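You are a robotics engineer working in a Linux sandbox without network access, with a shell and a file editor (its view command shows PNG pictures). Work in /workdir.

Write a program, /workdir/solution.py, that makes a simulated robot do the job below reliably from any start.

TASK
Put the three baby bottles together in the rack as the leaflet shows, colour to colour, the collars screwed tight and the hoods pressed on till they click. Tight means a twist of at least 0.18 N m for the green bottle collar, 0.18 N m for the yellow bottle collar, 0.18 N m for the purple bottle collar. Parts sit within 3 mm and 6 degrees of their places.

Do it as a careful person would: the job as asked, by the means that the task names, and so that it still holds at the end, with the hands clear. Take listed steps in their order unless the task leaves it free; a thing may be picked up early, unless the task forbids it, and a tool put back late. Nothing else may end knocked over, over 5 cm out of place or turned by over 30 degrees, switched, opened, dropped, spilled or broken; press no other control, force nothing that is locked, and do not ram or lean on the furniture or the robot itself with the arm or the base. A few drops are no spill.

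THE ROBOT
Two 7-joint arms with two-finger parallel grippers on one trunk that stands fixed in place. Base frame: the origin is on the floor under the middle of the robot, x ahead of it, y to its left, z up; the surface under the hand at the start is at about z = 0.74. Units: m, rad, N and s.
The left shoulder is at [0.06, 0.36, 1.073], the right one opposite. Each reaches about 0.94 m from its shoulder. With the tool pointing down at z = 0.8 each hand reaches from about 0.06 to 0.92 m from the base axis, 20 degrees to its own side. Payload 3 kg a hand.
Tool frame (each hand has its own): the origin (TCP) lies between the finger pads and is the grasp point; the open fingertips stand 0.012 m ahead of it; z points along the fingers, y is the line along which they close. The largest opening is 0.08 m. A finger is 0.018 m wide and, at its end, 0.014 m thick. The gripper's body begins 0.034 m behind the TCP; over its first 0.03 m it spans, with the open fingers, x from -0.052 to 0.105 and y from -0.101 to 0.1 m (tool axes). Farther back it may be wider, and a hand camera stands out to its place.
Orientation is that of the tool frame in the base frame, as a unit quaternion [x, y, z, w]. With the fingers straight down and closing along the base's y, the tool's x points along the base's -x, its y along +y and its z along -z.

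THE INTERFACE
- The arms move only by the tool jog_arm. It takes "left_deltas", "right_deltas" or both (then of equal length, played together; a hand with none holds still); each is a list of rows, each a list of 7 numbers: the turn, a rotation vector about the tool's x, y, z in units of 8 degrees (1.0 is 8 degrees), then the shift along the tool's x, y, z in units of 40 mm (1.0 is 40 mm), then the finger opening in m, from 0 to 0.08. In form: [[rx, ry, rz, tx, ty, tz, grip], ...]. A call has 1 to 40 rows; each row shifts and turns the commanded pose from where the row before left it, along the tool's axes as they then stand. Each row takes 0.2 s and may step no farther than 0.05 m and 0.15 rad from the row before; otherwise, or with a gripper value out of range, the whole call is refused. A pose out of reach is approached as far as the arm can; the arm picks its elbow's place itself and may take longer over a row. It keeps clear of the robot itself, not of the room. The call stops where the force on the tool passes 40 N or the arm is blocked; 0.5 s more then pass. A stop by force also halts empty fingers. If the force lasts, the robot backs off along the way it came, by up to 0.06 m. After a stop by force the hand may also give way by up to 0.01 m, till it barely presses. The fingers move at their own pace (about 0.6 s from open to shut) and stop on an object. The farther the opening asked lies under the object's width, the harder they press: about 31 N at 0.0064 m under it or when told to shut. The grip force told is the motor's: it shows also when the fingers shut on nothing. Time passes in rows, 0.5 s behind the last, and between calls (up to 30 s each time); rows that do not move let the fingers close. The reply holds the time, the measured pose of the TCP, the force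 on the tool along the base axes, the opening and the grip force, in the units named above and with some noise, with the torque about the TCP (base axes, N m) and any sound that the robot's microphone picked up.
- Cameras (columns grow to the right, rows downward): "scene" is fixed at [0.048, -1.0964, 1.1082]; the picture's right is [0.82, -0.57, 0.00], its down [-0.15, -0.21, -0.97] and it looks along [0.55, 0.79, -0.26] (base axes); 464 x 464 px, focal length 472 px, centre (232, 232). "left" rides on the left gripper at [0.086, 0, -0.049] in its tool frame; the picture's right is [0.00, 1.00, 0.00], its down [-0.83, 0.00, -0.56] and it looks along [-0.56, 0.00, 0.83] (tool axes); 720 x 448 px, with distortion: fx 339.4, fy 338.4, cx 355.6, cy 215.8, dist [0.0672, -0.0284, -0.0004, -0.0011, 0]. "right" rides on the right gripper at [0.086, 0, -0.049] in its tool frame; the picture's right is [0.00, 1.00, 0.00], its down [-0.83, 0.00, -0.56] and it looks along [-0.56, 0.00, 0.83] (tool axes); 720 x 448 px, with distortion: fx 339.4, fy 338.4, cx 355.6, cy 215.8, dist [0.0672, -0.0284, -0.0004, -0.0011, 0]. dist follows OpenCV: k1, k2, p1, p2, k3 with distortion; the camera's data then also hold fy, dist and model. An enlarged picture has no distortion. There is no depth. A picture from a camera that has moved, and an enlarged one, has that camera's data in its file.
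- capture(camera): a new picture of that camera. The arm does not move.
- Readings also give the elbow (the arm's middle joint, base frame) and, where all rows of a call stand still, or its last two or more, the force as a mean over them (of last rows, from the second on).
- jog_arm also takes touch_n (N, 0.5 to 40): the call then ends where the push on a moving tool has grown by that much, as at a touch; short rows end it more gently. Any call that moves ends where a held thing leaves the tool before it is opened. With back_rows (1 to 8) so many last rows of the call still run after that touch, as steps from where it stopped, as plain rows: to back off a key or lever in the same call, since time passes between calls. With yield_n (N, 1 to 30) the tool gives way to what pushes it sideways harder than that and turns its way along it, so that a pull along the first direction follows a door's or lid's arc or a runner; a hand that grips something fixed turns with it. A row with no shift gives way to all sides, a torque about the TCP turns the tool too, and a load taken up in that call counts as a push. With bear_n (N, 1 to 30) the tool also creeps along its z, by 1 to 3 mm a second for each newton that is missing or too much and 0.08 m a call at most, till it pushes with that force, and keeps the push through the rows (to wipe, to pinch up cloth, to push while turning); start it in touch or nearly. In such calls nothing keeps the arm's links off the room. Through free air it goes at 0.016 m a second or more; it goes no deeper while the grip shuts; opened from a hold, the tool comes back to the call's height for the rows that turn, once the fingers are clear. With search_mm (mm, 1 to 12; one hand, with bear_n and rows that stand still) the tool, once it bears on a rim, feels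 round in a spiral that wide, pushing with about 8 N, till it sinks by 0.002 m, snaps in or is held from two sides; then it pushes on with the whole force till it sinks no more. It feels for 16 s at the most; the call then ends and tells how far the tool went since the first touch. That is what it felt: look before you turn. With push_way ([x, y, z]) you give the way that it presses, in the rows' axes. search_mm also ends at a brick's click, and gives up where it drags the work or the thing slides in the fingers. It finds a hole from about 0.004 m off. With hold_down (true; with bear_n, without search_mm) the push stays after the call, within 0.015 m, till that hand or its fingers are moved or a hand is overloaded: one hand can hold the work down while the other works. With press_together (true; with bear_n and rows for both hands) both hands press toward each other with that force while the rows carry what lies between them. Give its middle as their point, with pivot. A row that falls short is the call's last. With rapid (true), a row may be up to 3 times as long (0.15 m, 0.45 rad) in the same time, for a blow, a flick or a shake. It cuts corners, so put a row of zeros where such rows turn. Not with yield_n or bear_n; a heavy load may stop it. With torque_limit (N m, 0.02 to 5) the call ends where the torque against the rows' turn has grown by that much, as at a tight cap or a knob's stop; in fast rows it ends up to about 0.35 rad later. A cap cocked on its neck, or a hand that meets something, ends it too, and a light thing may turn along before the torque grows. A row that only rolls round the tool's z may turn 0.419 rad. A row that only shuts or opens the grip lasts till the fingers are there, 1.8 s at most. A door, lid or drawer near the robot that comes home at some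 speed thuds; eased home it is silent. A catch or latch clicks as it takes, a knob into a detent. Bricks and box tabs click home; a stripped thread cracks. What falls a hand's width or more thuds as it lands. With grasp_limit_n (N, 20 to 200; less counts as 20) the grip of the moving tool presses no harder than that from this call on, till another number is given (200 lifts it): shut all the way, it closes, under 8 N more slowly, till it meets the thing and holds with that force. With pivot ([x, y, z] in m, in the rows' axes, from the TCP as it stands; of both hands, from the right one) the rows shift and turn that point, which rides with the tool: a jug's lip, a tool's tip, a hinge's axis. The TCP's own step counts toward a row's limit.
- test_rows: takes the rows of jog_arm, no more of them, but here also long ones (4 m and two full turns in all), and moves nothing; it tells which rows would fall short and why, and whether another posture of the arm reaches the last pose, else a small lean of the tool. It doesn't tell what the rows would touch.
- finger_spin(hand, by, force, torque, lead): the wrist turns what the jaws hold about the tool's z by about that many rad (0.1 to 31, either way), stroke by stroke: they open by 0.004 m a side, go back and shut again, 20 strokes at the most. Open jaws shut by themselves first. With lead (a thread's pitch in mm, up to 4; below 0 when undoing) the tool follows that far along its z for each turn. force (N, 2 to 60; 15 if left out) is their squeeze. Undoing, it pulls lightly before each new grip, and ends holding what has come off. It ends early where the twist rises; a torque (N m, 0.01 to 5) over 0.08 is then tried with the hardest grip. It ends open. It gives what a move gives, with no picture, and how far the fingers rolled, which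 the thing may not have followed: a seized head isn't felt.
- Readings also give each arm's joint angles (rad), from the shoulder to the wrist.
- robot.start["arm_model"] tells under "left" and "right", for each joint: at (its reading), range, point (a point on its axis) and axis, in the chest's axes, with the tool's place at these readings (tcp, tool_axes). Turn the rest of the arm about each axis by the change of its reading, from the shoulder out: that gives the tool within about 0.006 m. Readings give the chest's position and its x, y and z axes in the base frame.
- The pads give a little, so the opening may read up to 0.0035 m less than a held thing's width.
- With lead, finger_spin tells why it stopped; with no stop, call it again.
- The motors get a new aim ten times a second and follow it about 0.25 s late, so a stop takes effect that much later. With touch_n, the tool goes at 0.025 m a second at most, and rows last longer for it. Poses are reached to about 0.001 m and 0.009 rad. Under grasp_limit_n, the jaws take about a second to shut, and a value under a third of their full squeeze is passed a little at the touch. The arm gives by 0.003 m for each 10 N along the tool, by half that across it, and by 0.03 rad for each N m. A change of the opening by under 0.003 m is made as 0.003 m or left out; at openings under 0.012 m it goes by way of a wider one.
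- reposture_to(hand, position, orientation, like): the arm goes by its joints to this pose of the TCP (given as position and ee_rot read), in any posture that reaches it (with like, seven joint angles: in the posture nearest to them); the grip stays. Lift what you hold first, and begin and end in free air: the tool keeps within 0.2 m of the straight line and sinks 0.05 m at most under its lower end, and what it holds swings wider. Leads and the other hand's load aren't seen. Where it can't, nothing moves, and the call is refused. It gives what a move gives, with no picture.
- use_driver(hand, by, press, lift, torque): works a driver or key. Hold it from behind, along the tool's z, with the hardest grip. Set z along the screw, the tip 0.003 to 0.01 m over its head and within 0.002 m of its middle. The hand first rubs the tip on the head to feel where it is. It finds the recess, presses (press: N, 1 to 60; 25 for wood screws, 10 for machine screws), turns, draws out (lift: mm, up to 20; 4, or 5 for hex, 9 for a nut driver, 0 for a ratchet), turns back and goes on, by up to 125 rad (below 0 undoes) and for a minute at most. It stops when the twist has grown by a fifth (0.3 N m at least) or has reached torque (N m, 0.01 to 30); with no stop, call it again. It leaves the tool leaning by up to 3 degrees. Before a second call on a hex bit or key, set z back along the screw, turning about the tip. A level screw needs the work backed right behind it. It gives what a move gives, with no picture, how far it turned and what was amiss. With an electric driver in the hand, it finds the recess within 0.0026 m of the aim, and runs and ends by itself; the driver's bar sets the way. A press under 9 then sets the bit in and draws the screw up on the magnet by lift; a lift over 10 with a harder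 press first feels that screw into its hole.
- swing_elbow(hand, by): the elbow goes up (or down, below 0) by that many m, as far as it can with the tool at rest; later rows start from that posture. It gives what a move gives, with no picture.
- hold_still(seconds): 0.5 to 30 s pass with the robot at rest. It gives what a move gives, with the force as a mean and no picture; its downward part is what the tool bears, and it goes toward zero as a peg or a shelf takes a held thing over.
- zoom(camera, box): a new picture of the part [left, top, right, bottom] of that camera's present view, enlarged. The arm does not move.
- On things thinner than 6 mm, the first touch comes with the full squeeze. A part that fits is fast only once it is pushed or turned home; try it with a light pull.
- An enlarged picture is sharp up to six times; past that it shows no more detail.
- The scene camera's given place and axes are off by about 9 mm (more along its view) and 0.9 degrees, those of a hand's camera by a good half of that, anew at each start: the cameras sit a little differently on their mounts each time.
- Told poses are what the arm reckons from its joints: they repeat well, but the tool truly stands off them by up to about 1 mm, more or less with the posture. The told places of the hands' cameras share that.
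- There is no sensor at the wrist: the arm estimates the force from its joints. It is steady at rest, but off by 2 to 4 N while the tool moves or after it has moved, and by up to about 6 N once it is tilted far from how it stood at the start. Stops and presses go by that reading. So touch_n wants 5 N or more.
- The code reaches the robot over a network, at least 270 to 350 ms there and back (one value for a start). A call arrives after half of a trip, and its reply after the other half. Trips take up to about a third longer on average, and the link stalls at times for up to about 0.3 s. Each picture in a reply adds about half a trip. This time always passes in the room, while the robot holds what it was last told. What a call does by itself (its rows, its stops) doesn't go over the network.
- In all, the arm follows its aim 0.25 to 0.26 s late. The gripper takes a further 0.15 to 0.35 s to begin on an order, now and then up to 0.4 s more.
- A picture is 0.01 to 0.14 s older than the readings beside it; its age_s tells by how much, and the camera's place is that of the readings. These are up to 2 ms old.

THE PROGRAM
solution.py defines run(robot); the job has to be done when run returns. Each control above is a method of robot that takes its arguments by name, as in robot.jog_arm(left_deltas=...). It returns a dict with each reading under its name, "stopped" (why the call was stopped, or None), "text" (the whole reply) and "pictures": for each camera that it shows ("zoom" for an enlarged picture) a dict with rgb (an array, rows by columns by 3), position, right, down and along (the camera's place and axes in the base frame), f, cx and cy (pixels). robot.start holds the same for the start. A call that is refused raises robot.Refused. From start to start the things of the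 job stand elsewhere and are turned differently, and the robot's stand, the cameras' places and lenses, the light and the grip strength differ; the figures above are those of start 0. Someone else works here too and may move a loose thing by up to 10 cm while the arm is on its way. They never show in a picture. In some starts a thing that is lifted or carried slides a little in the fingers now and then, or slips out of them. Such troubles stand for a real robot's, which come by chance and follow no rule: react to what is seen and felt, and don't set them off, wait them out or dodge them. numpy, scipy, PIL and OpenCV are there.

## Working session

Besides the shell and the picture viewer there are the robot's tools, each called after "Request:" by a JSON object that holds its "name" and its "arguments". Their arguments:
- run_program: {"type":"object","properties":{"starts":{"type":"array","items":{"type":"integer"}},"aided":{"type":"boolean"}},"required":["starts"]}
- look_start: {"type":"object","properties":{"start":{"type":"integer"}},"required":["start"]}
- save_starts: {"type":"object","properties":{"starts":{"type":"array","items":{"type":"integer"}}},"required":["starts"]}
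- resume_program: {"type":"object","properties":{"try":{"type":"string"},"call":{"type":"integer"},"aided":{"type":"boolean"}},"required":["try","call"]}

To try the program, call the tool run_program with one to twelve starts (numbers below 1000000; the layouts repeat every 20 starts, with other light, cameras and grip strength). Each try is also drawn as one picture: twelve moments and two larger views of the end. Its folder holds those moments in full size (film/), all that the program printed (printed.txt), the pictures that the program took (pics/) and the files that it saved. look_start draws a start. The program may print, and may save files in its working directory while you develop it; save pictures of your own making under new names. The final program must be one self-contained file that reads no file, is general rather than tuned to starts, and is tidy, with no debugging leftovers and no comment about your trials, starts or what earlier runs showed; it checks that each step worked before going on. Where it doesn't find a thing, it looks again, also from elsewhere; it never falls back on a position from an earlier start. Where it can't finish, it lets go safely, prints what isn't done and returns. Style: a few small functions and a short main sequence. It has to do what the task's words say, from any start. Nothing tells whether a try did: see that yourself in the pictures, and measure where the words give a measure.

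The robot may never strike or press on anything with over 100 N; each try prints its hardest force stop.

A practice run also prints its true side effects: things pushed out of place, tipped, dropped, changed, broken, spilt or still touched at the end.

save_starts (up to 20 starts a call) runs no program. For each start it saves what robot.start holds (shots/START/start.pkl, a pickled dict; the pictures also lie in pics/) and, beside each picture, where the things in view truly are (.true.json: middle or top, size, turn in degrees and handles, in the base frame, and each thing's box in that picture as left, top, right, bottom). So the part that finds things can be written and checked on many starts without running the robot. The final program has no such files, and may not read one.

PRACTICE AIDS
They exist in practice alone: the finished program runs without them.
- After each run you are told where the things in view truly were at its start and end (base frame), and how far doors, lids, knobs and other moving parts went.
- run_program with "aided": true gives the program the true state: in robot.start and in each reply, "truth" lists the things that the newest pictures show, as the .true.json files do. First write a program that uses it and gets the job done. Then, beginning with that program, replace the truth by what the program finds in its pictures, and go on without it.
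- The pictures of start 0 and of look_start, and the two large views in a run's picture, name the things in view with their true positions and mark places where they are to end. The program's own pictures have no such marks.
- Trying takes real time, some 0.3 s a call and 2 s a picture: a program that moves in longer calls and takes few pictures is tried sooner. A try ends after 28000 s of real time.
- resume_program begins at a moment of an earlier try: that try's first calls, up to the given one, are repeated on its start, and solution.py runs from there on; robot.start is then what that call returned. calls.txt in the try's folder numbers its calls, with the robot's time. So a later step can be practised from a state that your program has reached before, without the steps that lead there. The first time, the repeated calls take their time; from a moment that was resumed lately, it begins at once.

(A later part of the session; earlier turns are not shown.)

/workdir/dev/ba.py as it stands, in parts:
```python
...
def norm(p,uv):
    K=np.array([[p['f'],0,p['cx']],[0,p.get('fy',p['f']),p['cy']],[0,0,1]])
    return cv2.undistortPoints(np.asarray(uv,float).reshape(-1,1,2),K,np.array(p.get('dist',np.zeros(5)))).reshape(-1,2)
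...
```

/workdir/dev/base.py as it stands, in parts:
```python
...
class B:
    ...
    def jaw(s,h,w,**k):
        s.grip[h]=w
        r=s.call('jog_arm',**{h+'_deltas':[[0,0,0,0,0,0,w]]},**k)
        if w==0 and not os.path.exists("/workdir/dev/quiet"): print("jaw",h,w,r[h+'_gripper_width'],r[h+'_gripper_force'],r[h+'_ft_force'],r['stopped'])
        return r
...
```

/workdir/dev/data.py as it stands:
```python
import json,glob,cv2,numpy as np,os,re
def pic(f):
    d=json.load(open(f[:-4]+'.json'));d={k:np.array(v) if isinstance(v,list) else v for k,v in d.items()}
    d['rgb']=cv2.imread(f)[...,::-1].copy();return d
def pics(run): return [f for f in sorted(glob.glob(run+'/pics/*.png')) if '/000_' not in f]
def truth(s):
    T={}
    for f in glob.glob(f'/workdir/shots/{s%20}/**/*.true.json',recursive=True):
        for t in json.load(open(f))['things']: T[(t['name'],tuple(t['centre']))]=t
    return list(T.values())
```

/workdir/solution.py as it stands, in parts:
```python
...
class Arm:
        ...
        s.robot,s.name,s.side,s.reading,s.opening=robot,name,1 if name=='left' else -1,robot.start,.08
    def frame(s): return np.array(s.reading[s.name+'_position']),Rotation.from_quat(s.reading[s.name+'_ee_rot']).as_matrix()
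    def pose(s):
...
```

View /workdir/view/c.png

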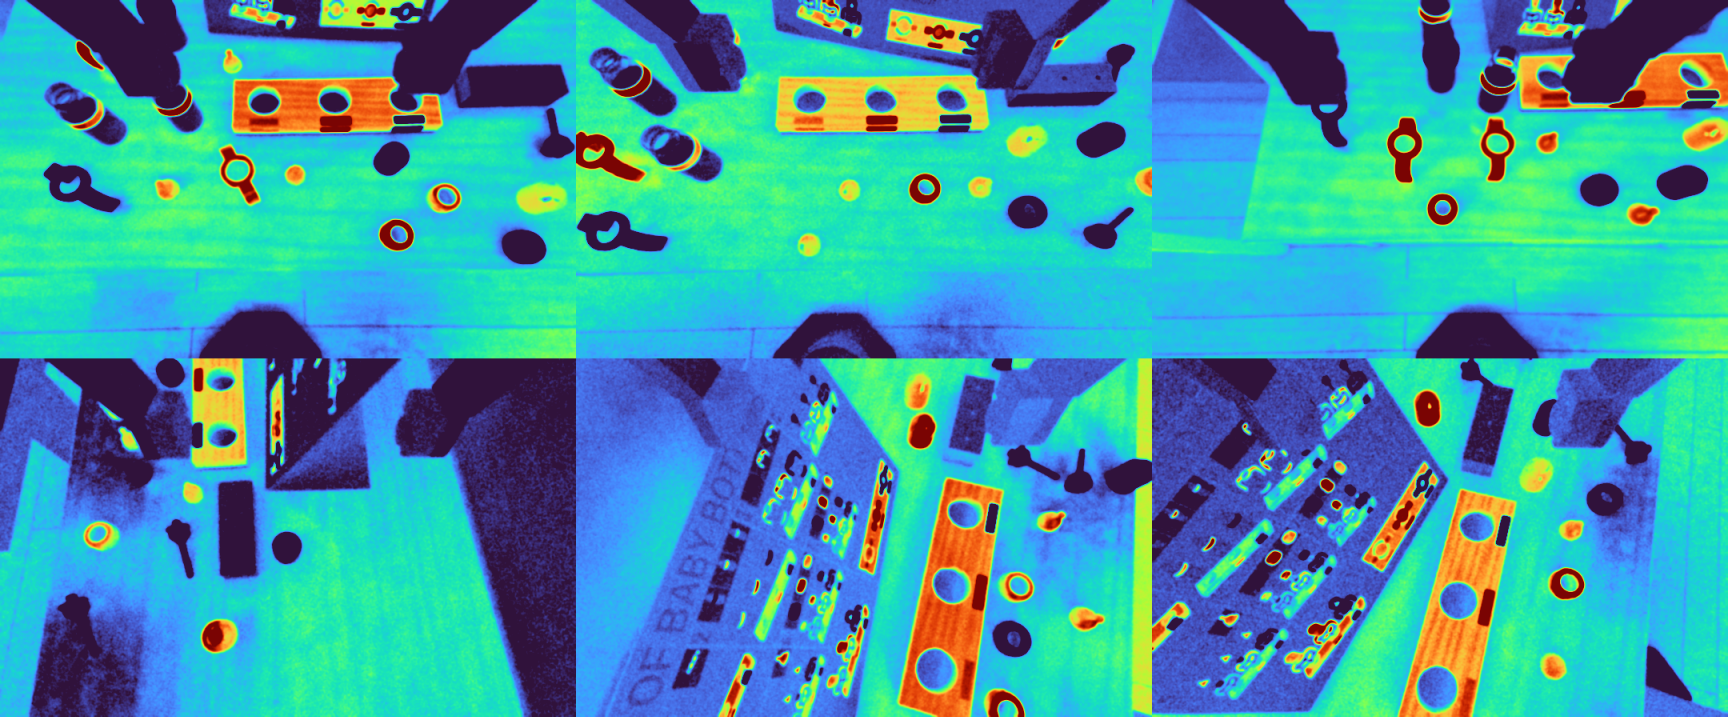

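```bash
cd /workdir
cat > src/10_head.py <<'E'
"""Assemble three baby bottles in their rack, in the order of the leaflet.

The hand cameras find every part by its colour and outline. The hand nearer to
the rack does all the fitting; the other one passes over what is out of its reach.
Lengths are in m and angles in rad, except in the drawings, which are in mm.
"""
from dataclasses import dataclass, field
from itertools import permutations, product

import cv2
import numpy as np
from scipy.ndimage import gaussian_filter1d
from scipy.spatial.transform import Rotation

MM, DEG = 0.001, np.pi / 180
TABLE = 0.74
COLOURS = ("green", "yellow", "purple")


# ---------------------------------------------------------------- geometry

def shift(x=0.0, y=0.0, z=0.0):
    pose = np.eye(4)
    pose[:3, 3] = x, y, z
    return pose


def turn(x=0.0, y=0.0, z=0.0):
    pose = np.eye(4)
    pose[:3, :3] = Rotation.from_rotvec([x, y, z]).as_matrix()
    return pose


def moved(pose, points):
    return np.asarray(points) @ pose[:3, :3].T + pose[:3, 3]


def heading(vector):
    return np.arctan2(vector[1], vector[0])


def wrapped(angle, period=2 * np.pi):
    return (angle + period / 2) % period - period / 2


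def ramp(value, zero, one):
    return np.clip((value - zero) / (one - zero), 0, 1)

E
cat > src/20_shapes.py <<'E'

# ---------------------------------------------------------------- drawings (mm)
# A shape is a list of (paint, convex pieces); paint None is the thing's own colour.
# A piece of four corners is a patch, seen only from the side where they run anticlockwise.

def round_piece(*circles, sides=32, y=0.0):
    """Convex body of revolution through (radius, height) circles."""
    angles = np.linspace(0, 2 * np.pi, sides, endpoint=False)
    return np.array([[r * np.cos(a), y + r * np.sin(a), z] for r, z in circles for a in angles]) * MM


def box(xs, ys, zs):
    return np.array(list(product(xs, ys, zs))) * MM


def sectors(corners, count):
    """Pieces that sweep the (radius, height) corners once round the axis."""
    step = 2 * np.pi / count
    return [np.array([[r * np.cos(a), r * np.sin(a), z]
                      for a, order in ((k * step, -1), (k * step + step, 1)) for r, z in corners[::order]]) * MM
            for k in range(count)]


def handle_ring():
    legs = [[(25, 44), (25, 50), (40, 44), (42, 50)], [(37, 46), (42, 50), (46.5, 22), (52.5, 22)],
            [(46.5, 22), (52.5, 22), (44, 0), (50, 0)]]
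    return sectors([(19, 44), (26, 44), (26, 50), (19, 50)], 24) + [
        np.array([[side * x, y, z] for x, z in leg for y in (-10, 10)]) * MM for leg in legs for side in (-1, 1)]


HOLES = (-125, 0, 125)
SHAPES = {
    "bottle": [(None, sectors([(28.3, 66), (28.3, 82)], 32)),
               ("clear", [round_piece((28, 0), (28, 86), (22, 98)), round_piece((18, 98), (18, 118))])],
    "ring": [(None, handle_ring())],
    "straw": [(None, [round_piece((3.5, 0), (3.5, 60)), round_piece((3.5, 59.5), (15.2, 73.5), (15.2, 85.5)),
                      round_piece((18.3, 85.5), (18.3, 87.5)), round_piece((6, 87.5), (6, 99))])],
    "teat": [(None, [round_piece((18.3, 0), (18.3, 2)), round_piece((14.4, 2), (14.4, 12), (5.6, 23)),
                     round_piece((5, 23), (6, 33), (4.5, 36.5), (1, 38))])],
    "collar": [(None, [round_piece((24, 0), (24, 12)), round_piece((21.5, 12), (21.5, 19), (20.5, 20))])],
    "hood": [(None, [round_piece((24, 0), (23, 32), (18, 40), (10, 48))])],
    "rack": [("wood", [box((-53.5, 42.5), (-180, 180), (0, 30))]),
             ("hole", [round_piece((28.8, 30), y=y) for y in HOLES])],
    "stand": [("white", [box((-28, 28), (-80, 80), (0, 40))])],
    "leaflet": [("white", [np.vstack([box((-75, 75), (-210, 210), (0,)), box((75,), (-210, 210), (260,))])])],
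}
MIDDLE = {"bottle": 59, "ring": 25, "straw": 49.5, "teat": 19, "collar": 10, "hood": 24}
# Ways to rest on the table, as turns about the part's x and y in degrees.
RESTS = {"bottle": [(0, 0), (0, 90)], "ring": [(0, 0), (0, 180), (70, 0)], "straw": [(0, 80), (0, 50)],
         "teat": [(0, 0), (0, 112)], "collar": [(0, 0), (0, 180), (0, 90)], "hood": [(0, 0), (0, 92)]}


def finger_pieces(opening):
    """The two fingers in the tool frame."""
    section = [(0, 12), (0, -6), (14, 12), (27, -21), (27, -34), (11, -34)]
    return [np.array([[x, side * (opening / 2 / MM + y), z] for y, z in section for x in (-10, 10)]) * MM
            for side in (-1, 1)]


@dataclass(eq=False)
class Thing:
    kind: str
    colour: str = None
    pose: np.ndarray = field(default_factory=shift)

    def __str__(self):
        return f"{self.colour} {self.kind}"

    def corners(self):
        return moved(self.pose, np.vstack([piece for _, pieces in SHAPES[self.kind] for piece in pieces]))

    def middle(self):
        return moved(self.pose, [0, 0, MIDDLE.get(self.kind, 0) * MM])

    def upright(self):
        return self.pose[2, 2] > np.cos(10 * DEG)

E
cat > src/30_views.py <<'E'

# ---------------------------------------------------------------- pictures

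def paint_maps(rgb):
    """For each paint, how surely each pixel shows it (0 to 1)."""
    level = np.log(rgb + 8)
    red, blue = level[..., 0] - level[..., 1], level[..., 2] - level[..., 1]
    brown = (red > 0.08) & (red < 0.4) & (blue > -0.3) & (blue < -0.08)
    table = np.median(rgb[brown] if brown.mean() > 0.01 else rgb.reshape(-1, 3), axis=0) + 1
    warmth = (rgb[..., 1] - rgb[..., 2] - table[1] + table[2]) / table[1]
    maps = {"green": ramp(red, -0.03, -0.3) * ramp(blue, 0.05, -0.08),
            "yellow": ramp(blue, -0.45, -0.7) * ramp(red, -0.2, -0.05),
            "purple": ramp(blue, 0.1, 0.3) * ramp(red, -0.08, 0.04),
            "blue": ramp(red, -0.05, -0.3) * ramp(blue, -0.06, 0.04),
            "wood": ramp(warmth, 0.02, 0.22),
            "clear": ramp(blue - red, -0.25, -0.02)}
    maps["beige"] = maps["wood"] * (1 - maps["yellow"]) * ramp(red, -0.05, 0.03)
    maps["white"] = ramp(blue - red, -0.25, -0.1) * ramp(rgb[..., 2] / table[2], 1.1, 1.6)
    maps["hole"] = 1 - maps["wood"]
    return {name: image.astype(np.float32) for name, image in maps.items()}


class View:
    """One undistorted picture of a hand camera. `eye.pose` is how that camera sits on its mount."""

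    def __init__(self, picture, eye, tool, opening):
        self.eye, self.f, self.centre = eye, picture["f"], np.array([picture["cx"], picture["cy"]]) - 0.5
        lens = np.array([[self.f, 0, self.centre[0]], [0, self.f, self.centre[1]], [0, 0, 1]])
        real = lens.copy()
        real[1, 1] = picture.get("fy", self.f)
        rgb = cv2.GaussianBlur(np.asarray(picture["rgb"], np.float32), (0, 0), 0.7)
        self.shape = rgb.shape[:2]
        grid = cv2.initUndistortRectifyMap(real, np.array(picture.get("dist", np.zeros(5)), float), None, lens,
                                           self.shape[::-1], cv2.CV_32FC1)
        self.paint = paint_maps(cv2.remap(rgb, *grid, cv2.INTER_LINEAR, borderMode=cv2.BORDER_REPLICATE))
        self.told = shift(*picture["position"])
        axes = np.column_stack([picture[name] for name in ("right", "down", "along")])
        self.told[:3, :3] = Rotation.from_matrix(axes).as_matrix()
        inside = cv2.remap(np.ones(self.shape, np.float32), *grid, cv2.INTER_LINEAR) > 0.99
        fingers = self.silhouette(finger_pieces(opening), tool)[0]
        self.open = (inside & (cv2.dilate(fingers, np.ones((eye.blur, eye.blur))) == 0)).astype(np.float32)

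    def camera(self):
        return self.told @ self.eye.pose

    def project(self, points):
        """Pixels and depths of points of the base frame."""
        camera = self.camera()
        local = (points - camera[:3, 3]) @ camera[:3, :3]
        depth = local[..., 2]
        return self.centre + self.f * local[..., :2] / np.maximum(depth, 0.02)[..., None], depth

    def point_at(self, pixel, height):
        """Where the ray through a pixel comes down to a height."""
        camera = self.camera()
        ray = camera[:3, :3] @ [*((pixel - self.centre) / self.f), 1]
        return camera[:3, 3] + ray * (height - camera[2, 3]) / min(ray[2], -0.05)

    @staticmethod
    def sample(image, pixels):
        pixels = pixels.astype(np.float32)
        return cv2.remap(image, pixels[..., 0], pixels[..., 1], cv2.INTER_LINEAR)

    def silhouette(self, pieces, pose):
        """Mask of some pieces, and the corners (base frame) round the outline of each."""
        points = moved(pose, np.vstack(pieces))
        pixels, depth = self.project(points)
        mask, loops, end = np.zeros(self.shape, np.uint8), [], 0
        for piece in pieces:
            start, end = end, end + len(piece)
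            flat = pixels[start:end].astype(np.float32)
            if depth[start:end].min() < 0.02 or (len(piece) == 4 and cv2.contourArea(flat, oriented=True) > 0):
                continue
            hull = cv2.convexHull(flat, returnPoints=False)[:, 0]
            cv2.fillConvexPoly(mask, np.round(flat[hull] * 16).astype(np.int32), 1, shift=4)
            loops.append(points[start + hull])
        return mask, loops

    def cover(self, thing, groups=slice(None)):
        return self.silhouette([p for _, pieces in SHAPES[thing.kind][groups] for p in pieces], thing.pose)[0]

    def outline(self, pieces, pose):
        """Points about 3 pixels apart along the outline, with their pixels and outward normals."""
        mask, loops = self.silhouette(pieces, pose)
        if not mask.any():
            return np.zeros((0, 3)), np.zeros((0, 2)), np.zeros((0, 2))
        first, second = np.vstack(loops), np.vstack([np.roll(loop, -1, axis=0) for loop in loops])
        along = self.project(second)[0] - self.project(first)[0]
        length = np.linalg.norm(along, axis=1) + 1e-6
        ends = np.cumsum(length)
        marks = np.arange(1e-3, ends[-1], 3.0)
        edge = np.searchsorted(ends, marks)
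        points = second[edge] + (first - second)[edge] * ((ends[edge] - marks) / length[edge])[:, None]
        pixels, normals = self.project(points)[0], along[edge, ::-1] * [1, -1] / length[edge, None]
        outer = self.sample(mask.astype(np.float32), (pixels + 2 * normals)[None])[0] < 0.4
        return points[outer], pixels[outer], normals[outer]

    def edges(self, thing, reach):
        """For the outline points in sight: point, normal, pixels out to the nearest edge and its strength.

        Also the share of the outline that is in sight."""
        steps, found, total = np.arange(-reach - 3, reach + 3.01, 0.25), [np.zeros((0, 7))], 1
        for paint, pieces in SHAPES[thing.kind]:
            points, pixels, normals = self.outline(pieces, thing.pose)
            total += len(points)
            if len(points):
                lines = pixels[:, None] + steps[:, None] * normals[:, None]
                profile = self.sample(self.paint[paint or thing.colour], lines)
                drop = -gaussian_filter1d(profile, 4, order=1, mode="nearest")[:, 12:-12] * 11
                best = np.argmax(drop * (1 - 0.3 * (steps[12:-12] / reach) ** 2), axis=1)
                strength = ramp(drop[np.arange(len(best)), best], 0.08, 0.45)
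                clear = self.sample(self.open, lines[:, 8:-8:4]).min(axis=1) > 0.99
                found.append(np.column_stack([points, normals, steps[12 + best], strength])[clear])
        found = np.vstack(found)
        return found[:, :3], found[:, 3:5], found[:, 5], found[:, 6], len(found) / total

    def support(self, thing):
        """Share of the outline in sight that lies on an edge, and the share that is in sight."""
        _, _, offset, strength, seen = self.edges(thing, 3)
        return (np.mean(strength * ramp(abs(offset), 2.5, 1.25)) if seen else 0.0), seen


@dataclass(eq=False)
class Eye:
    pose: np.ndarray = field(default_factory=shift)
    blur: int = 41  # pixels by which the fingers may show off their drawing


def fit(views, unknowns, reaches=(8, 5, 3, 2)):
    """Move things and camera mounts until the outlines lie on the edges of the pictures.

    unknowns maps each to (frame, spread): it may shift along and turn about the axes
    of that frame by about the six spreads. The frame of a mount is the camera's own."""
    slot = {item: slice(6 * k, 6 * k + 6) for k, item in enumerate(unknowns)}
    spread = np.concatenate([spread for _, spread in unknowns.values()])
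    begin, change = {item: item.pose for item in unknowns}, np.zeros(len(spread))

    def leverage(frame, points, pull):
        return np.hstack([pull @ frame[:3, :3], np.cross(points - frame[:3, 3], pull) @ frame[:3, :3]])

    for reach in np.repeat(reaches, 2):
        normal, right = np.eye(len(spread)), -change.copy()
        for view, thing in product(views, [item for item in unknowns if isinstance(item, Thing)]):
            points, normals, offset, strength, _ = view.edges(thing, reach)
            camera, (pixels, depth) = view.camera(), view.project(points)
            slope = np.column_stack([normals * view.f, -np.sum(normals * (pixels - view.centre), axis=1)])
            pull = slope / depth[:, None] @ camera[:3, :3].T
            rows = np.zeros((len(points), len(spread)))
            rows[:, slot[thing]] = leverage(unknowns[thing][0], points, pull)
            if view.eye in slot:
                rows[:, slot[view.eye]] = -leverage(camera, points, pull)
            rows *= spread
            weighted = rows.T * (0.25 * strength / (1 + (2 * offset / reach) ** 2))
            normal += weighted @ rows
            right += weighted @ offset
        change += np.linalg.solve(normal, right)
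        for item, (frame, _) in unknowns.items():
            step = (change * spread)[slot[item]]
            step = shift(*step[:3]) @ turn(*step[3:])
            item.pose = begin[item] @ step if frame is None else frame @ step @ np.linalg.inv(frame) @ begin[item]

E
cat > src/40_find.py <<'E'

# ---------------------------------------------------------------- finding things

MOUNT_SPREAD = np.array([5 * MM] * 3 + [0.6 * DEG] * 3)
WORK_AREA = (0.2, -0.95), (1.05, 0.95)
# Paint, height, width and length of the face by which each fixture is found.
FIXTURES = {"rack": ("wood", 30, 96, 360), "leaflet": ("white", 0, 150, 420), "stand": ("white", 40, 56, 160)}
PARTS = [(kind, colour) for kind in ("bottle", "ring", "collar", "hood") for colour in COLOURS]
PARTS += [("straw", "blue"), ("teat", "beige")] * 3


def on_table(thing):
    """The freedom of a thing that rests on the table, for fit()."""
    lean = thing.kind == "straw" or (thing.kind == "ring" and abs(thing.pose[2, 2]) < 0.9)
    spins = thing.kind not in MIDDLE or thing.kind == "ring" or abs(thing.pose[2, 2]) < 0.9
    frame = shift(*thing.middle()) @ turn(z=heading(thing.pose[:3, 2]))
    return frame, np.array([0.03, 0.03, lean * 2 * MM, 0, lean * 4 * DEG, spins * 20 * DEG])


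def find_fixture(kind, views, known):
    """Match the fixture's face to the plan that the pictures give at its height."""
    paint, height, width, length = FIXTURES[kind]
    cell = 4 * MM
    xs, ys = (np.arange(low - 0.1, high + 0.15, cell) for low, high in zip(*WORK_AREA))
    grid = np.stack(np.meshgrid(xs, ys, TABLE + height * MM, indexing="ij"), axis=-1)[:, :, 0]
    count, total = np.zeros((2, *grid.shape[:2]), np.float32)
    for view in views:
        pixels, sight = view.project(grid)[0], view.open.copy()
        for thing in known:
            sight[view.cover(thing) > 0] = 0
        count += view.sample(sight, pixels)
        total += view.sample(sight * view.paint[paint], pixels)
    plan, matches = total / (count + 0.3), []
    for yaw in np.arange(-90, 90, 3) * DEG:
        u, v = np.mgrid[-65:66, -65:66] * cell / MM
        beyond = np.maximum(abs(u * np.cos(yaw) + v * np.sin(yaw)) - width / 2,
                            abs(v * np.cos(yaw) - u * np.sin(yaw)) - length / 2)
        inner, outer = (beyond < 0) & (beyond > -25), (beyond > 0) & (beyond < 25)
        match = cv2.filter2D(plan, -1, inner / inner.sum() - outer / outer.sum(), borderType=cv2.BORDER_CONSTANT)
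        best = np.unravel_index(match.argmax(), match.shape)
        matches.append((match[best], *grid[best][:2], yaw))
    score, x, y, yaw = max(matches)
    thing = Thing(kind, None, shift(x, y, TABLE) @ turn(z=yaw))
    fit(views, {thing: on_table(thing)}, (12, 8, 5))
    return thing, score


def blobs(view, paint, known):
    """Masks of the patches of one paint that no known thing accounts for."""
    taken = np.zeros(view.shape, np.uint8)
    for thing in known:
        if thing.colour in (paint, None) or paint == "beige":
            taken |= view.cover(thing)
    taken = cv2.dilate(taken, np.ones((7, 7)))
    mask = cv2.morphologyEx((view.paint[paint] * view.open > 0.5).astype(np.uint8), cv2.MORPH_OPEN, np.ones((3, 3)))
    for whole in (mask, mask & ~taken):
        count, labels, stats, centres = cv2.connectedComponentsWithStats(whole)
        for k in range(1, count):
            place = view.point_at(centres[k], TABLE + 0.02)
            area = stats[k, cv2.CC_STAT_AREA] * (view.project(place)[1] / view.f / MM) ** 2
            if 200 < area < 6000 and np.all(place[:2] > WORK_AREA[0]) and np.all(place[:2] < WORK_AREA[1]):
                blob = labels == k
                if taken[blob].mean() < 0.6:
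                    yield blob.astype(np.uint8)
        if not (mask & taken).any():
            break


def centroid(mask):
    moments = cv2.moments(mask, True)
    return np.array([moments["m10"], moments["m01"]]) / max(moments["m00"], 1)


def guess(kind, colour, rest, view, blob):
    """The part in one way of resting, placed and turned to cover a blob best; and how well it does."""
    thing = Thing(kind, colour, turn(rest[0] * DEG, rest[1] * DEG))
    thing.pose = shift(*-thing.middle()[:2], TABLE - thing.corners()[:, 2].min()) @ thing.pose
    resting, aim, height, trials = thing.pose, centroid(blob), thing.middle()[2], []
    symmetric = rest in ((0, 0), (0, 180))
    place, sight = view.point_at(aim, height), view.open.astype(np.uint8)
    for yaw in np.arange(0, 180 if symmetric else 360, 15) * DEG if kind == "ring" or not symmetric else (0, 0):
        for again in (True, False):
            thing.pose = shift(*place[:2]) @ turn(z=yaw) @ resting
            mask = view.cover(thing, slice(1)) & sight
            if again and mask.any():
                place = place + view.point_at(aim, height) - view.point_at(centroid(mask), height)
        trials.append((cv2.countNonZero(mask & blob) / cv2.countNonZero(mask | blob), thing.pose))
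    overlap, thing.pose = max(trials, key=lambda trial: trial[0])
    return thing, overlap


def agreement(thing, views):
    """How well the best three pictures bear out a thing's outline."""
    scores = sorted((score * min(1, seen / 0.7) for score, seen in (view.support(thing) for view in views)
                     if seen > 0.4), reverse=True)
    return np.mean(scores[:3]) if scores else 0.0


def find_parts(wanted, views, known):
    """Look for the wanted (kind, colour) parts among what the known things don't account for."""
    wanted, known, found = list(wanted), list(known), []
    for sure, tilted in ((0.8, False), (0.55, True)):
        for view, colour in product(views, sorted({colour for _, colour in wanted})):
            for blob in blobs(view, colour, known + found):
                guesses = [guess(kind, colour, rest, view, blob) for kind in sorted({k for k, c in wanted if c == colour})
                           for rest in RESTS[kind][:None if tilted else 1]]
                rated = []
                for thing, overlap in guesses:
                    if overlap > 0.4:
                        fit([view], {thing: on_table(thing)}, (6, 3))
                        fit(views, {thing: on_table(thing)}, (5, 2))
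                        rated.append((agreement(thing, views), overlap, thing))
                if rated:
                    score, overlap, thing = max(rated, key=lambda r: r[0])
                    if DEBUG: print(sure, colour, thing.middle().round(3), [(t.kind, round(t.pose[2,2],1), round(s, 2), round(o, 2)) for s, o, t in rated])
                    if score > sure and all(np.linalg.norm(thing.middle() - other.middle()) > 0.015 for other in found):
                        found.append(thing)
                        wanted.remove((thing.kind, colour))
    return found
DEBUG=0
E
cat > dev/per.py <<'E'
import sys,time;sys.path[:0]=['/workdir/dev']
from data import *
exec(''.join(open(f).read() for f in sorted(glob.glob('/workdir/src/[1-4]*.py'))))
np.set_printoptions(precision=4,suppress=True,linewidth=150)
CAM=np.eye(4);CAM[:3,3]=.086,0,-.049;s_,c_=.5621,.8271;CAM[:3,:3]=np.array([[0,1,0],[-c_,0,-s_],[-s_,0,c_]]).T
def mkview(f,eye,opening=.08):
    p=pic(f);T=np.eye(4);T[:3,3]=p['position'];T[:3,:3]=np.column_stack([p['right'],p['down'],p['along']])
    v=View(p,eye,T@np.linalg.inv(CAM),opening);v.file=f;v.pic=p;return v
def load(run):
    eyes={'left':Eye(),'right':Eye()}
    return eyes,[mkview(f,eyes['left' if 'left' in f else 'right']) for f in pics(run)[:8]]
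def draw(v,things,s=2,paint=None):
    p=v.pic;K=np.array([[v.f,0,v.centre[0]],[0,v.f,v.centre[1]],[0,0,1]]);K2=K.copy();K2[1,1]=p['fy']
    im=cv2.undistort(p['rgb'],K2,p['dist'].astype(float),None,K)[...,::-1] if paint is None else cv2.cvtColor((v.paint[paint]*255).astype('u1'),cv2.COLOR_GRAY2BGR)
    im=(im*(.6+.4*v.open[...,None])).astype('u1');im=cv2.resize(im,None,fx=s,fy=s,interpolation=cv2.INTER_CUBIC)
    for t in things:
        P,n,o,st,_=v.edges(t,3)
        for q,a,b in zip(v.project(P)[0],o,st):
            c=(0,255,0) if b>.5 and abs(a)<1.5 else (0,0,255)
            u,w=((q+.5)*s-.5).round().astype(int);im[max(w,0):w+2,max(u,0):u+2]=c
    return im
def mstr(e): return f"{(e.pose[:3,3]*1000).round(1)} {np.degrees(Rotation.from_matrix(e.pose[:3,:3]).as_rotvec()).round(2)}"
E
cat > /tmp/f.py <<'E'
exec(open('dev/per.py').read())
for s in range(22,32):
    t0=time.time();eyes,V=load(f'runs/021_start{s}');known=[]
    for k in FIXTURES:
        t,sc=find_fixture(k,V,known);known.append(t)
        print(s,k,t.pose[:2,3],round(np.degrees(heading(t.pose[:3,0])),1),round(float(sc),2),round(agreement(t,V),2),end=' | ')
    print(round(time.time()-t0,1))
    if s==28: cv2.imwrite('view/c.png',np.vstack([np.hstack([draw(v,known,1) for v in V[k:k+2]]) for k in (2,4,6)]))
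E
python /tmp/f.py
```

```text
22 rack [ 0.6851 -0.0967] -0.2 0.53 0.49 | 22 leaflet [ 0.8994 -0.0766] 0.7 0.37 0.0 | 22 stand [ 0.7073 -0.4166] -1.2 0.62 0.57 | 1.8
23 rack [ 0.5893 -0.1985] 0.4 0.77 0.76 | 23 leaflet [0.492  0.8057] -90.2 0.44 0.0 | 23 stand [ 0.615  -0.5103] 0.4 0.76 0.82 | 1.8
24 rack [ 0.691  -0.1988] 0.1 0.72 0.58 | 24 leaflet [0.5871 0.8215] -90.0 0.46 0.0 | 24 stand [ 0.7137 -0.5082] 0.5 0.75 0.7 | 1.7
25 rack [ 0.6421 -0.0498] 0.7 0.68 0.46 | 25 leaflet [ 0.8761 -0.0466] -9.3 0.37 0.0 | 25 stand [ 0.6649 -0.357 ] 1.1 0.73 0.68 | 1.8
26 rack [ 0.592  -0.1457] -0.3 0.72 0.72 | 26 leaflet [1.1063 0.5229] 1.3 0.41 0.0 | 26 stand [ 0.6128 -0.4556] -0.3 0.78 0.69 | 1.7
27 rack [ 0.7372 -0.1506] -0.1 0.6 0.51 | 27 leaflet [0.6295 0.8631] -89.9 0.44 0.0 | 27 stand [ 0.7619 -0.4638] -1.5 0.72 0.57 | 1.7
28 rack [ 0.6913 -0.1491] 0.2 0.69 0.79 | 28 leaflet [0.5869 0.8587] -90.2 0.44 0.0 | 28 stand [ 0.7166 -0.4604] 0.5 0.76 0.91 | 1.7
29 rack [ 0.738 -0.206] 0.2 0.66 0.39 | 29 leaflet [ 0.9025 -0.1807] 5.5 0.41 0.0 | 29 stand [ 0.6966 -0.4778] 6.3 0.64 0.56 | 1.8
30 rack [ 0.6418 -0.2012] 0.0 0.76 0.81 | 30 leaflet [0.5499 0.8063] -89.5 0.44 0.0 | 30 stand [ 0.6655 -0.5097] 0.1 0.75 0.97 | 1.8
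31 rack [ 0.5922 -0.1514] 0.1 0.69 0.3 | 31 leaflet [0.569  0.8571] -90.4 0.4 0.0 | 31 stand [ 0.6531 -0.455 ] 13.3 0.71 0.42 | 1.7
```

View /workdir/view/c.png

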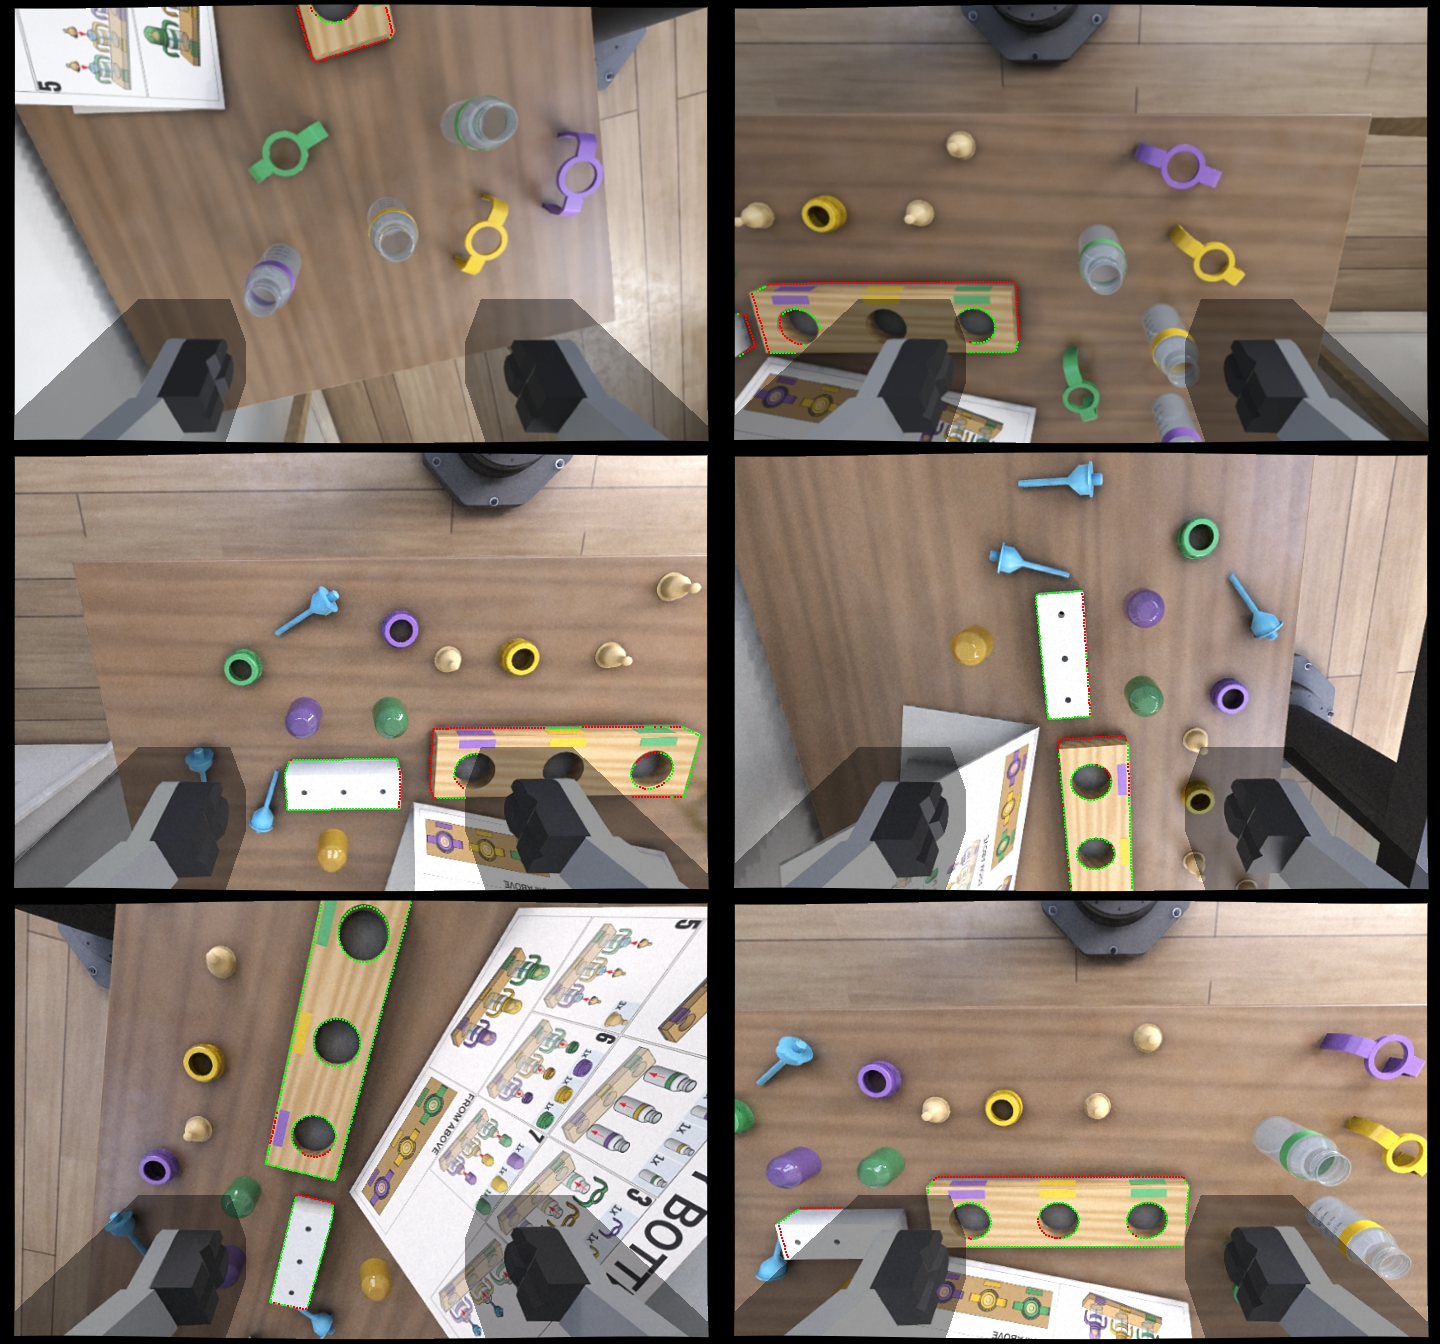

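```bash
cd /workdir; cat > /tmp/f.py <<'E'
exec(open('dev/per.py').read())
out=[]
for s in range(22,32):
    eyes,V=load(f'runs/021_start{s}')
    xs,ys=np.arange(.4,1.2,.004),np.arange(-.7,.5,.004)
    grid=np.stack(np.meshgrid(xs,ys,TABLE,indexing='ij'),-1)[:,:,0]
    c=0;t=0
    for v in V:
        px=v.project(grid)[0];m=np.maximum.reduce([v.paint[k] for k in ('white','wood','green','purple')])
        c=c+v.sample(v.open,px);t=t+v.sample(v.open*m,px)
    out.append(((t/(c+.3))[::-1,::-1]*255).astype('u1'))
cv2.imwrite('view/c.png',np.vstack([np.hstack(out[:5]),np.hstack(out[5:])]))
E
python /tmp/f.py
```

```text
(no output)
```

View /workdir/view/c.png

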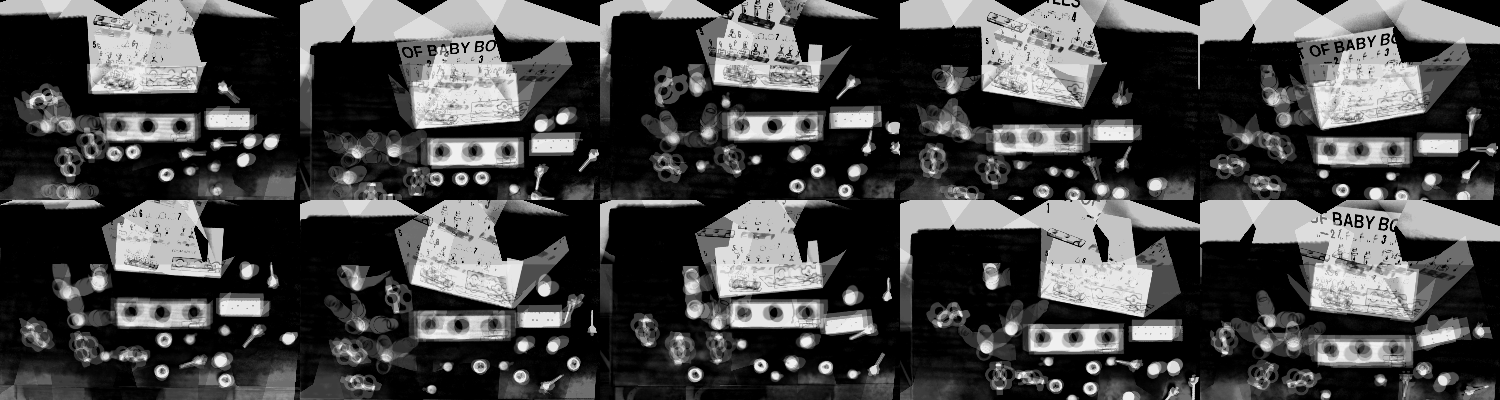

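```bash
cd /workdir; python - <<'E'
import re
def sub(f,a,b):
    s=open(f).read();assert a in s,(f,a);open(f,'w').write(s.replace(a,b))
sub('src/20_shapes.py','''[("white", [np.vstack([box((-75, 75), (-210, 210), (0,)), box((75,), (-210, 210), (260,))])])]''','''[("print", [np.vstack([box((0, 3), (-210, 210), (0,)), box((150, 153), (-210, 210), (260,))])])]''')
sub('src/30_views.py','''    maps["hole"] =''','''    maps["print"] = np.maximum.reduce([maps[name] for name in ("white", "wood", "green", "purple")])
    maps["hole"] =''')
sub('src/40_find.py','''# Paint, height, width and length of the face by which each fixture is found.
FIXTURES = {"rack": ("wood", 30, 96, 360), "leaflet": ("white", 0, 150, 420), "stand": ("white", 40, 56, 160)}''','''# The plan by which each fixture is found: its height, front, back (None if hidden) and half length in mm.
FIXTURES = {"rack": (30, -53.5, 42.5, 180), "leaflet": (0, 0, None, 210), "stand": (40, -28, 28, 80)}''')
s=open('src/40_find.py').read()
a=s.index('def find_fixture');b=s.index('def blobs')
s=s[:a]+'''def find_fixture(kind, views, known):
    """Match a fixture to the plan that the pictures give at its height. All stand near the first one."""
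    height, front, back, half = FIXTURES[kind]
    cell = 4
    xs, ys = (np.arange(low, high + 0.1, cell * MM) for low, high in zip(*WORK_AREA))
    grid = np.stack(np.meshgrid(xs, ys, TABLE + height * MM, indexing="ij"), axis=-1)[:, :, 0]
    count, total = np.zeros((2, *grid.shape[:2]), np.float32)
    for view in views:
        pixels, sight = view.project(grid)[0], view.open.copy()
        for thing in known:
            sight[view.cover(thing) > 0] = 0
        count += view.sample(sight, pixels)
        total += view.sample(sight * view.paint[SHAPES[kind][0][0]], pixels)
    near = np.linalg.norm(grid - known[0].middle(), axis=-1) < 0.5 if known else 1
    plan, matches, (x, y) = total / (count + 0.3), [], np.mgrid[-65:66, -65:66] * cell
    for yaw in np.arange(-90, 90, 3) * DEG:
        across, along = x * np.cos(yaw) + y * np.sin(yaw), y * np.cos(yaw) - x * np.sin(yaw)
        beyond = np.maximum.reduce([front - across, across - (back or np.inf), abs(along) - half])
        band = (abs(beyond) < 25) & (across < (back or 25) + 25)
        inner, outer = band & (beyond < 0), band & (beyond > 0)
        match = near * cv2.filter2D(plan, -1, inner / inner.sum() - outer / outer.sum())
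        best = np.unravel_index(match.argmax(), match.shape)
        matches.append((match[best], *grid[best][:2], yaw))
    score, x, y, yaw = max(matches)
    thing = Thing(kind, None, shift(x, y, TABLE) @ turn(z=yaw))
    fit(views, {thing: on_table(thing)}, (12, 8, 5))
    return thing, score


'''+s[b:]
open('src/40_find.py','w').write(s)
E
cat >> dev/per.py <<'E'
def compare(s,parts):
    T=truth(s);E=[];msg=[]
    for t in T:
        kind=[k for k in ('collar','hood','teat','straw','ring','bottle') if k in t['name']][0]
        c=[p for p in parts if p.kind==kind and (p.colour in t['name'] or kind in('teat','straw'))]
        if not c: msg.append('MISSING '+t['name']);continue
        e=min((p.middle()-t['centre'] for p in c),key=np.linalg.norm)*1000;E.append(e)
        if np.linalg.norm(e)>3: msg.append(f"{t['name']} {e.round(1)}")
    return f"n={len(parts)} rms {np.sqrt(np.mean(np.square(E),0)).round(1)} {msg}"
def survey(run):
    eyes,V=load(run);known=[]
    for k in FIXTURES: known.append(find_fixture(k,V,known)[0])
    U={e:(None,MOUNT_SPREAD) for e in eyes.values()}
    fit(V,{**U,**{t:on_table(t) for t in known[::2]}},(10,6,3))
    parts=find_parts(PARTS,V,known)
    fit(V,{**U,**{t:on_table(t) for t in known[::2]+parts}},(5,3,2))
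    return eyes,V,known,parts
E
cat > /tmp/f.py <<'E'
exec(open('dev/per.py').read())
DEBUG=int(sys.argv[1])
for s in map(int,sys.argv[2:]):
    t0=time.time();eyes,V,known,parts=survey(f'runs/021_start{s}')
    print(s,compare(s,parts),'leaf',known[1].pose[:2,3],round(agreement(known[1],V),2),'min agree %.2f'%min(agreement(p,V) for p in parts),round(time.time()-t0,1))
    print('   ',mstr(eyes['left']),mstr(eyes['right']),known[0].pose[:2,3])
cv2.imwrite('view/c.png',np.vstack([np.hstack([draw(v,known+parts,1) for v in V[k:k+2]]) for k in (0,2,4,6)]))
E
python /tmp/f.py 1 22
```

```text
0.8 green [0.618 0.14  0.765] [('ring', np.float64(1.0), np.float64(0.94), 0.71)]
0.8 green [ 0.592 -0.033  0.75 ] [('bottle', np.float64(1.0), np.float64(0.08), 0.59), ('collar', np.float64(1.0), np.float64(0.94), 0.86), ('hood', np.float64(1.0), np.float64(0.69), 0.73)]
0.8 green [ 0.592 -0.033  0.764] [('bottle', np.float64(1.0), np.float64(0.08), 0.59), ('hood', np.float64(1.0), np.float64(0.69), 0.73)]
0.8 purple [0.549 0.22  0.765] [('ring', np.float64(1.0), np.float64(0.91), 0.83)]
0.8 purple [0.697 0.309 0.799] [('bottle', np.float64(1.0), np.float64(0.83), 0.79)]
0.8 yellow [0.434 0.209 0.799] [('bottle', np.float64(1.0), np.float64(0.61), 0.57)]
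0.8 yellow [0.585 0.043 0.75 ] [('collar', np.float64(1.0), np.float64(0.89), 0.95), ('hood', np.float64(1.0), np.float64(0.72), 0.77)]
0.8 yellow [0.789 0.322 0.765] [('ring', np.float64(1.0), np.float64(0.74), 0.62)]
0.8 green [0.698 0.219 0.799] [('bottle', np.float64(1.0), np.float64(0.84), 0.75)]
0.8 yellow [0.789 0.322 0.765] [('ring', np.float64(1.0), np.float64(0.76), 0.79)]
0.8 yellow [0.789 0.322 0.765] [('ring', np.float64(1.0), np.float64(0.76), 0.79)]
0.8 yellow [0.434 0.21  0.799] [('bottle', np.float64(1.0), np.float64(0.59), 0.6)]
0.8 yellow [0.789 0.322 0.765] [('ring', np.float64(1.0), np.float64(0.76), 0.84)]
0.8 yellow [0.434 0.21  0.799] [('bottle', np.float64(1.0), np.float64(0.59), 0.6)]
0.8 yellow [0.789 0.322 0.765] [('ring', np.float64(1.0), np.float64(0.76), 0.84)]
0.8 beige [ 0.521 -0.261  0.759] [('teat', np.float64(1.0), np.float64(0.97), 0.77)]
0.8 beige [ 0.536 -0.358  0.759] [('teat', np.float64(1.0), np.float64(0.97), 0.46)]
0.8 beige [ 0.521 -0.261  0.759] [('teat', np.float64(1.0), np.float64(0.97), 0.77)]
0.8 beige [ 0.536 -0.358  0.759] [('teat', np.float64(1.0), np.float64(0.97), 0.46)]
0.8 blue [ 0.585 -0.272  0.751] [('straw', np.float64(0.2), np.float64(0.99), 0.88)]
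0.8 blue [ 0.624 -0.393  0.751] [('straw', np.float64(0.2), np.float64(0.99), 0.94)]
0.8 blue [ 0.826 -0.412  0.75 ] [('straw', np.float64(0.2), np.float64(0.93), 0.78)]
0.8 purple [ 0.504 -0.166  0.75 ] [('collar', np.float64(1.0), np.float64(0.97), 0.88), ('hood', np.float64(1.0), np.float64(0.73), 0.73)]
0.8 purple [ 0.503 -0.165  0.764] [('hood', np.float64(1.0), np.float64(0.73), 0.73)]
0.8 beige [ 0.441 -0.366  0.759] [('teat', np.float64(1.0), np.float64(0.87), 0.73)]
0.8 green [ 0.635 -0.495  0.764] [('hood', np.float64(1.0), np.float64(0.9), 0.88)]
0.8 purple [ 0.561 -0.47   0.764] [('hood', np.float64(1.0), np.float64(0.91), 0.85)]
0.8 yellow [ 0.633 -0.578  0.764] [('hood', np.float64(1.0), np.float64(0.87), 0.8)]
0.8 yellow [0.434 0.21  0.799] [('bottle', np.float64(1.0), np.float64(0.6), 0.58)]
0.8 yellow [0.788 0.321 0.765] [('bottle', np.float64(1.0), np.float64(0.09), 0.47), ('ring', np.float64(1.0), np.float64(0.65), 0.65)]
0.8 yellow [0.434 0.21  0.799] [('bottle', np.float64(1.0), np.float64(0.6), 0.58)]
0.8 yellow [0.788 0.321 0.765] [('bottle', np.float64(1.0), np.float64(0.09), 0.47), ('ring', np.float64(1.0), np.float64(0.65), 0.65)]
0.55 yellow [0.434 0.209 0.799] [('bottle', np.float64(1.0), np.float64(0.61), 0.57)]
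0.55 yellow [0.789 0.322 0.765] [('ring', np.float64(1.0), np.float64(0.74), 0.62), ('ring', np.float64(0.3), np.float64(0.27), 0.46)]
22 n=18 rms [0.6 0.8 0.6] [] leaf [ 0.8246 -0.0777] 0.0 min agree 0.67 4.9
    [-1.5  4.6  9.5] [-0.28 -0.39  0.29] [ 4.1  8.6 -1.7] [-0.01  0.15 -0.22] [ 0.6909 -0.0999]
```

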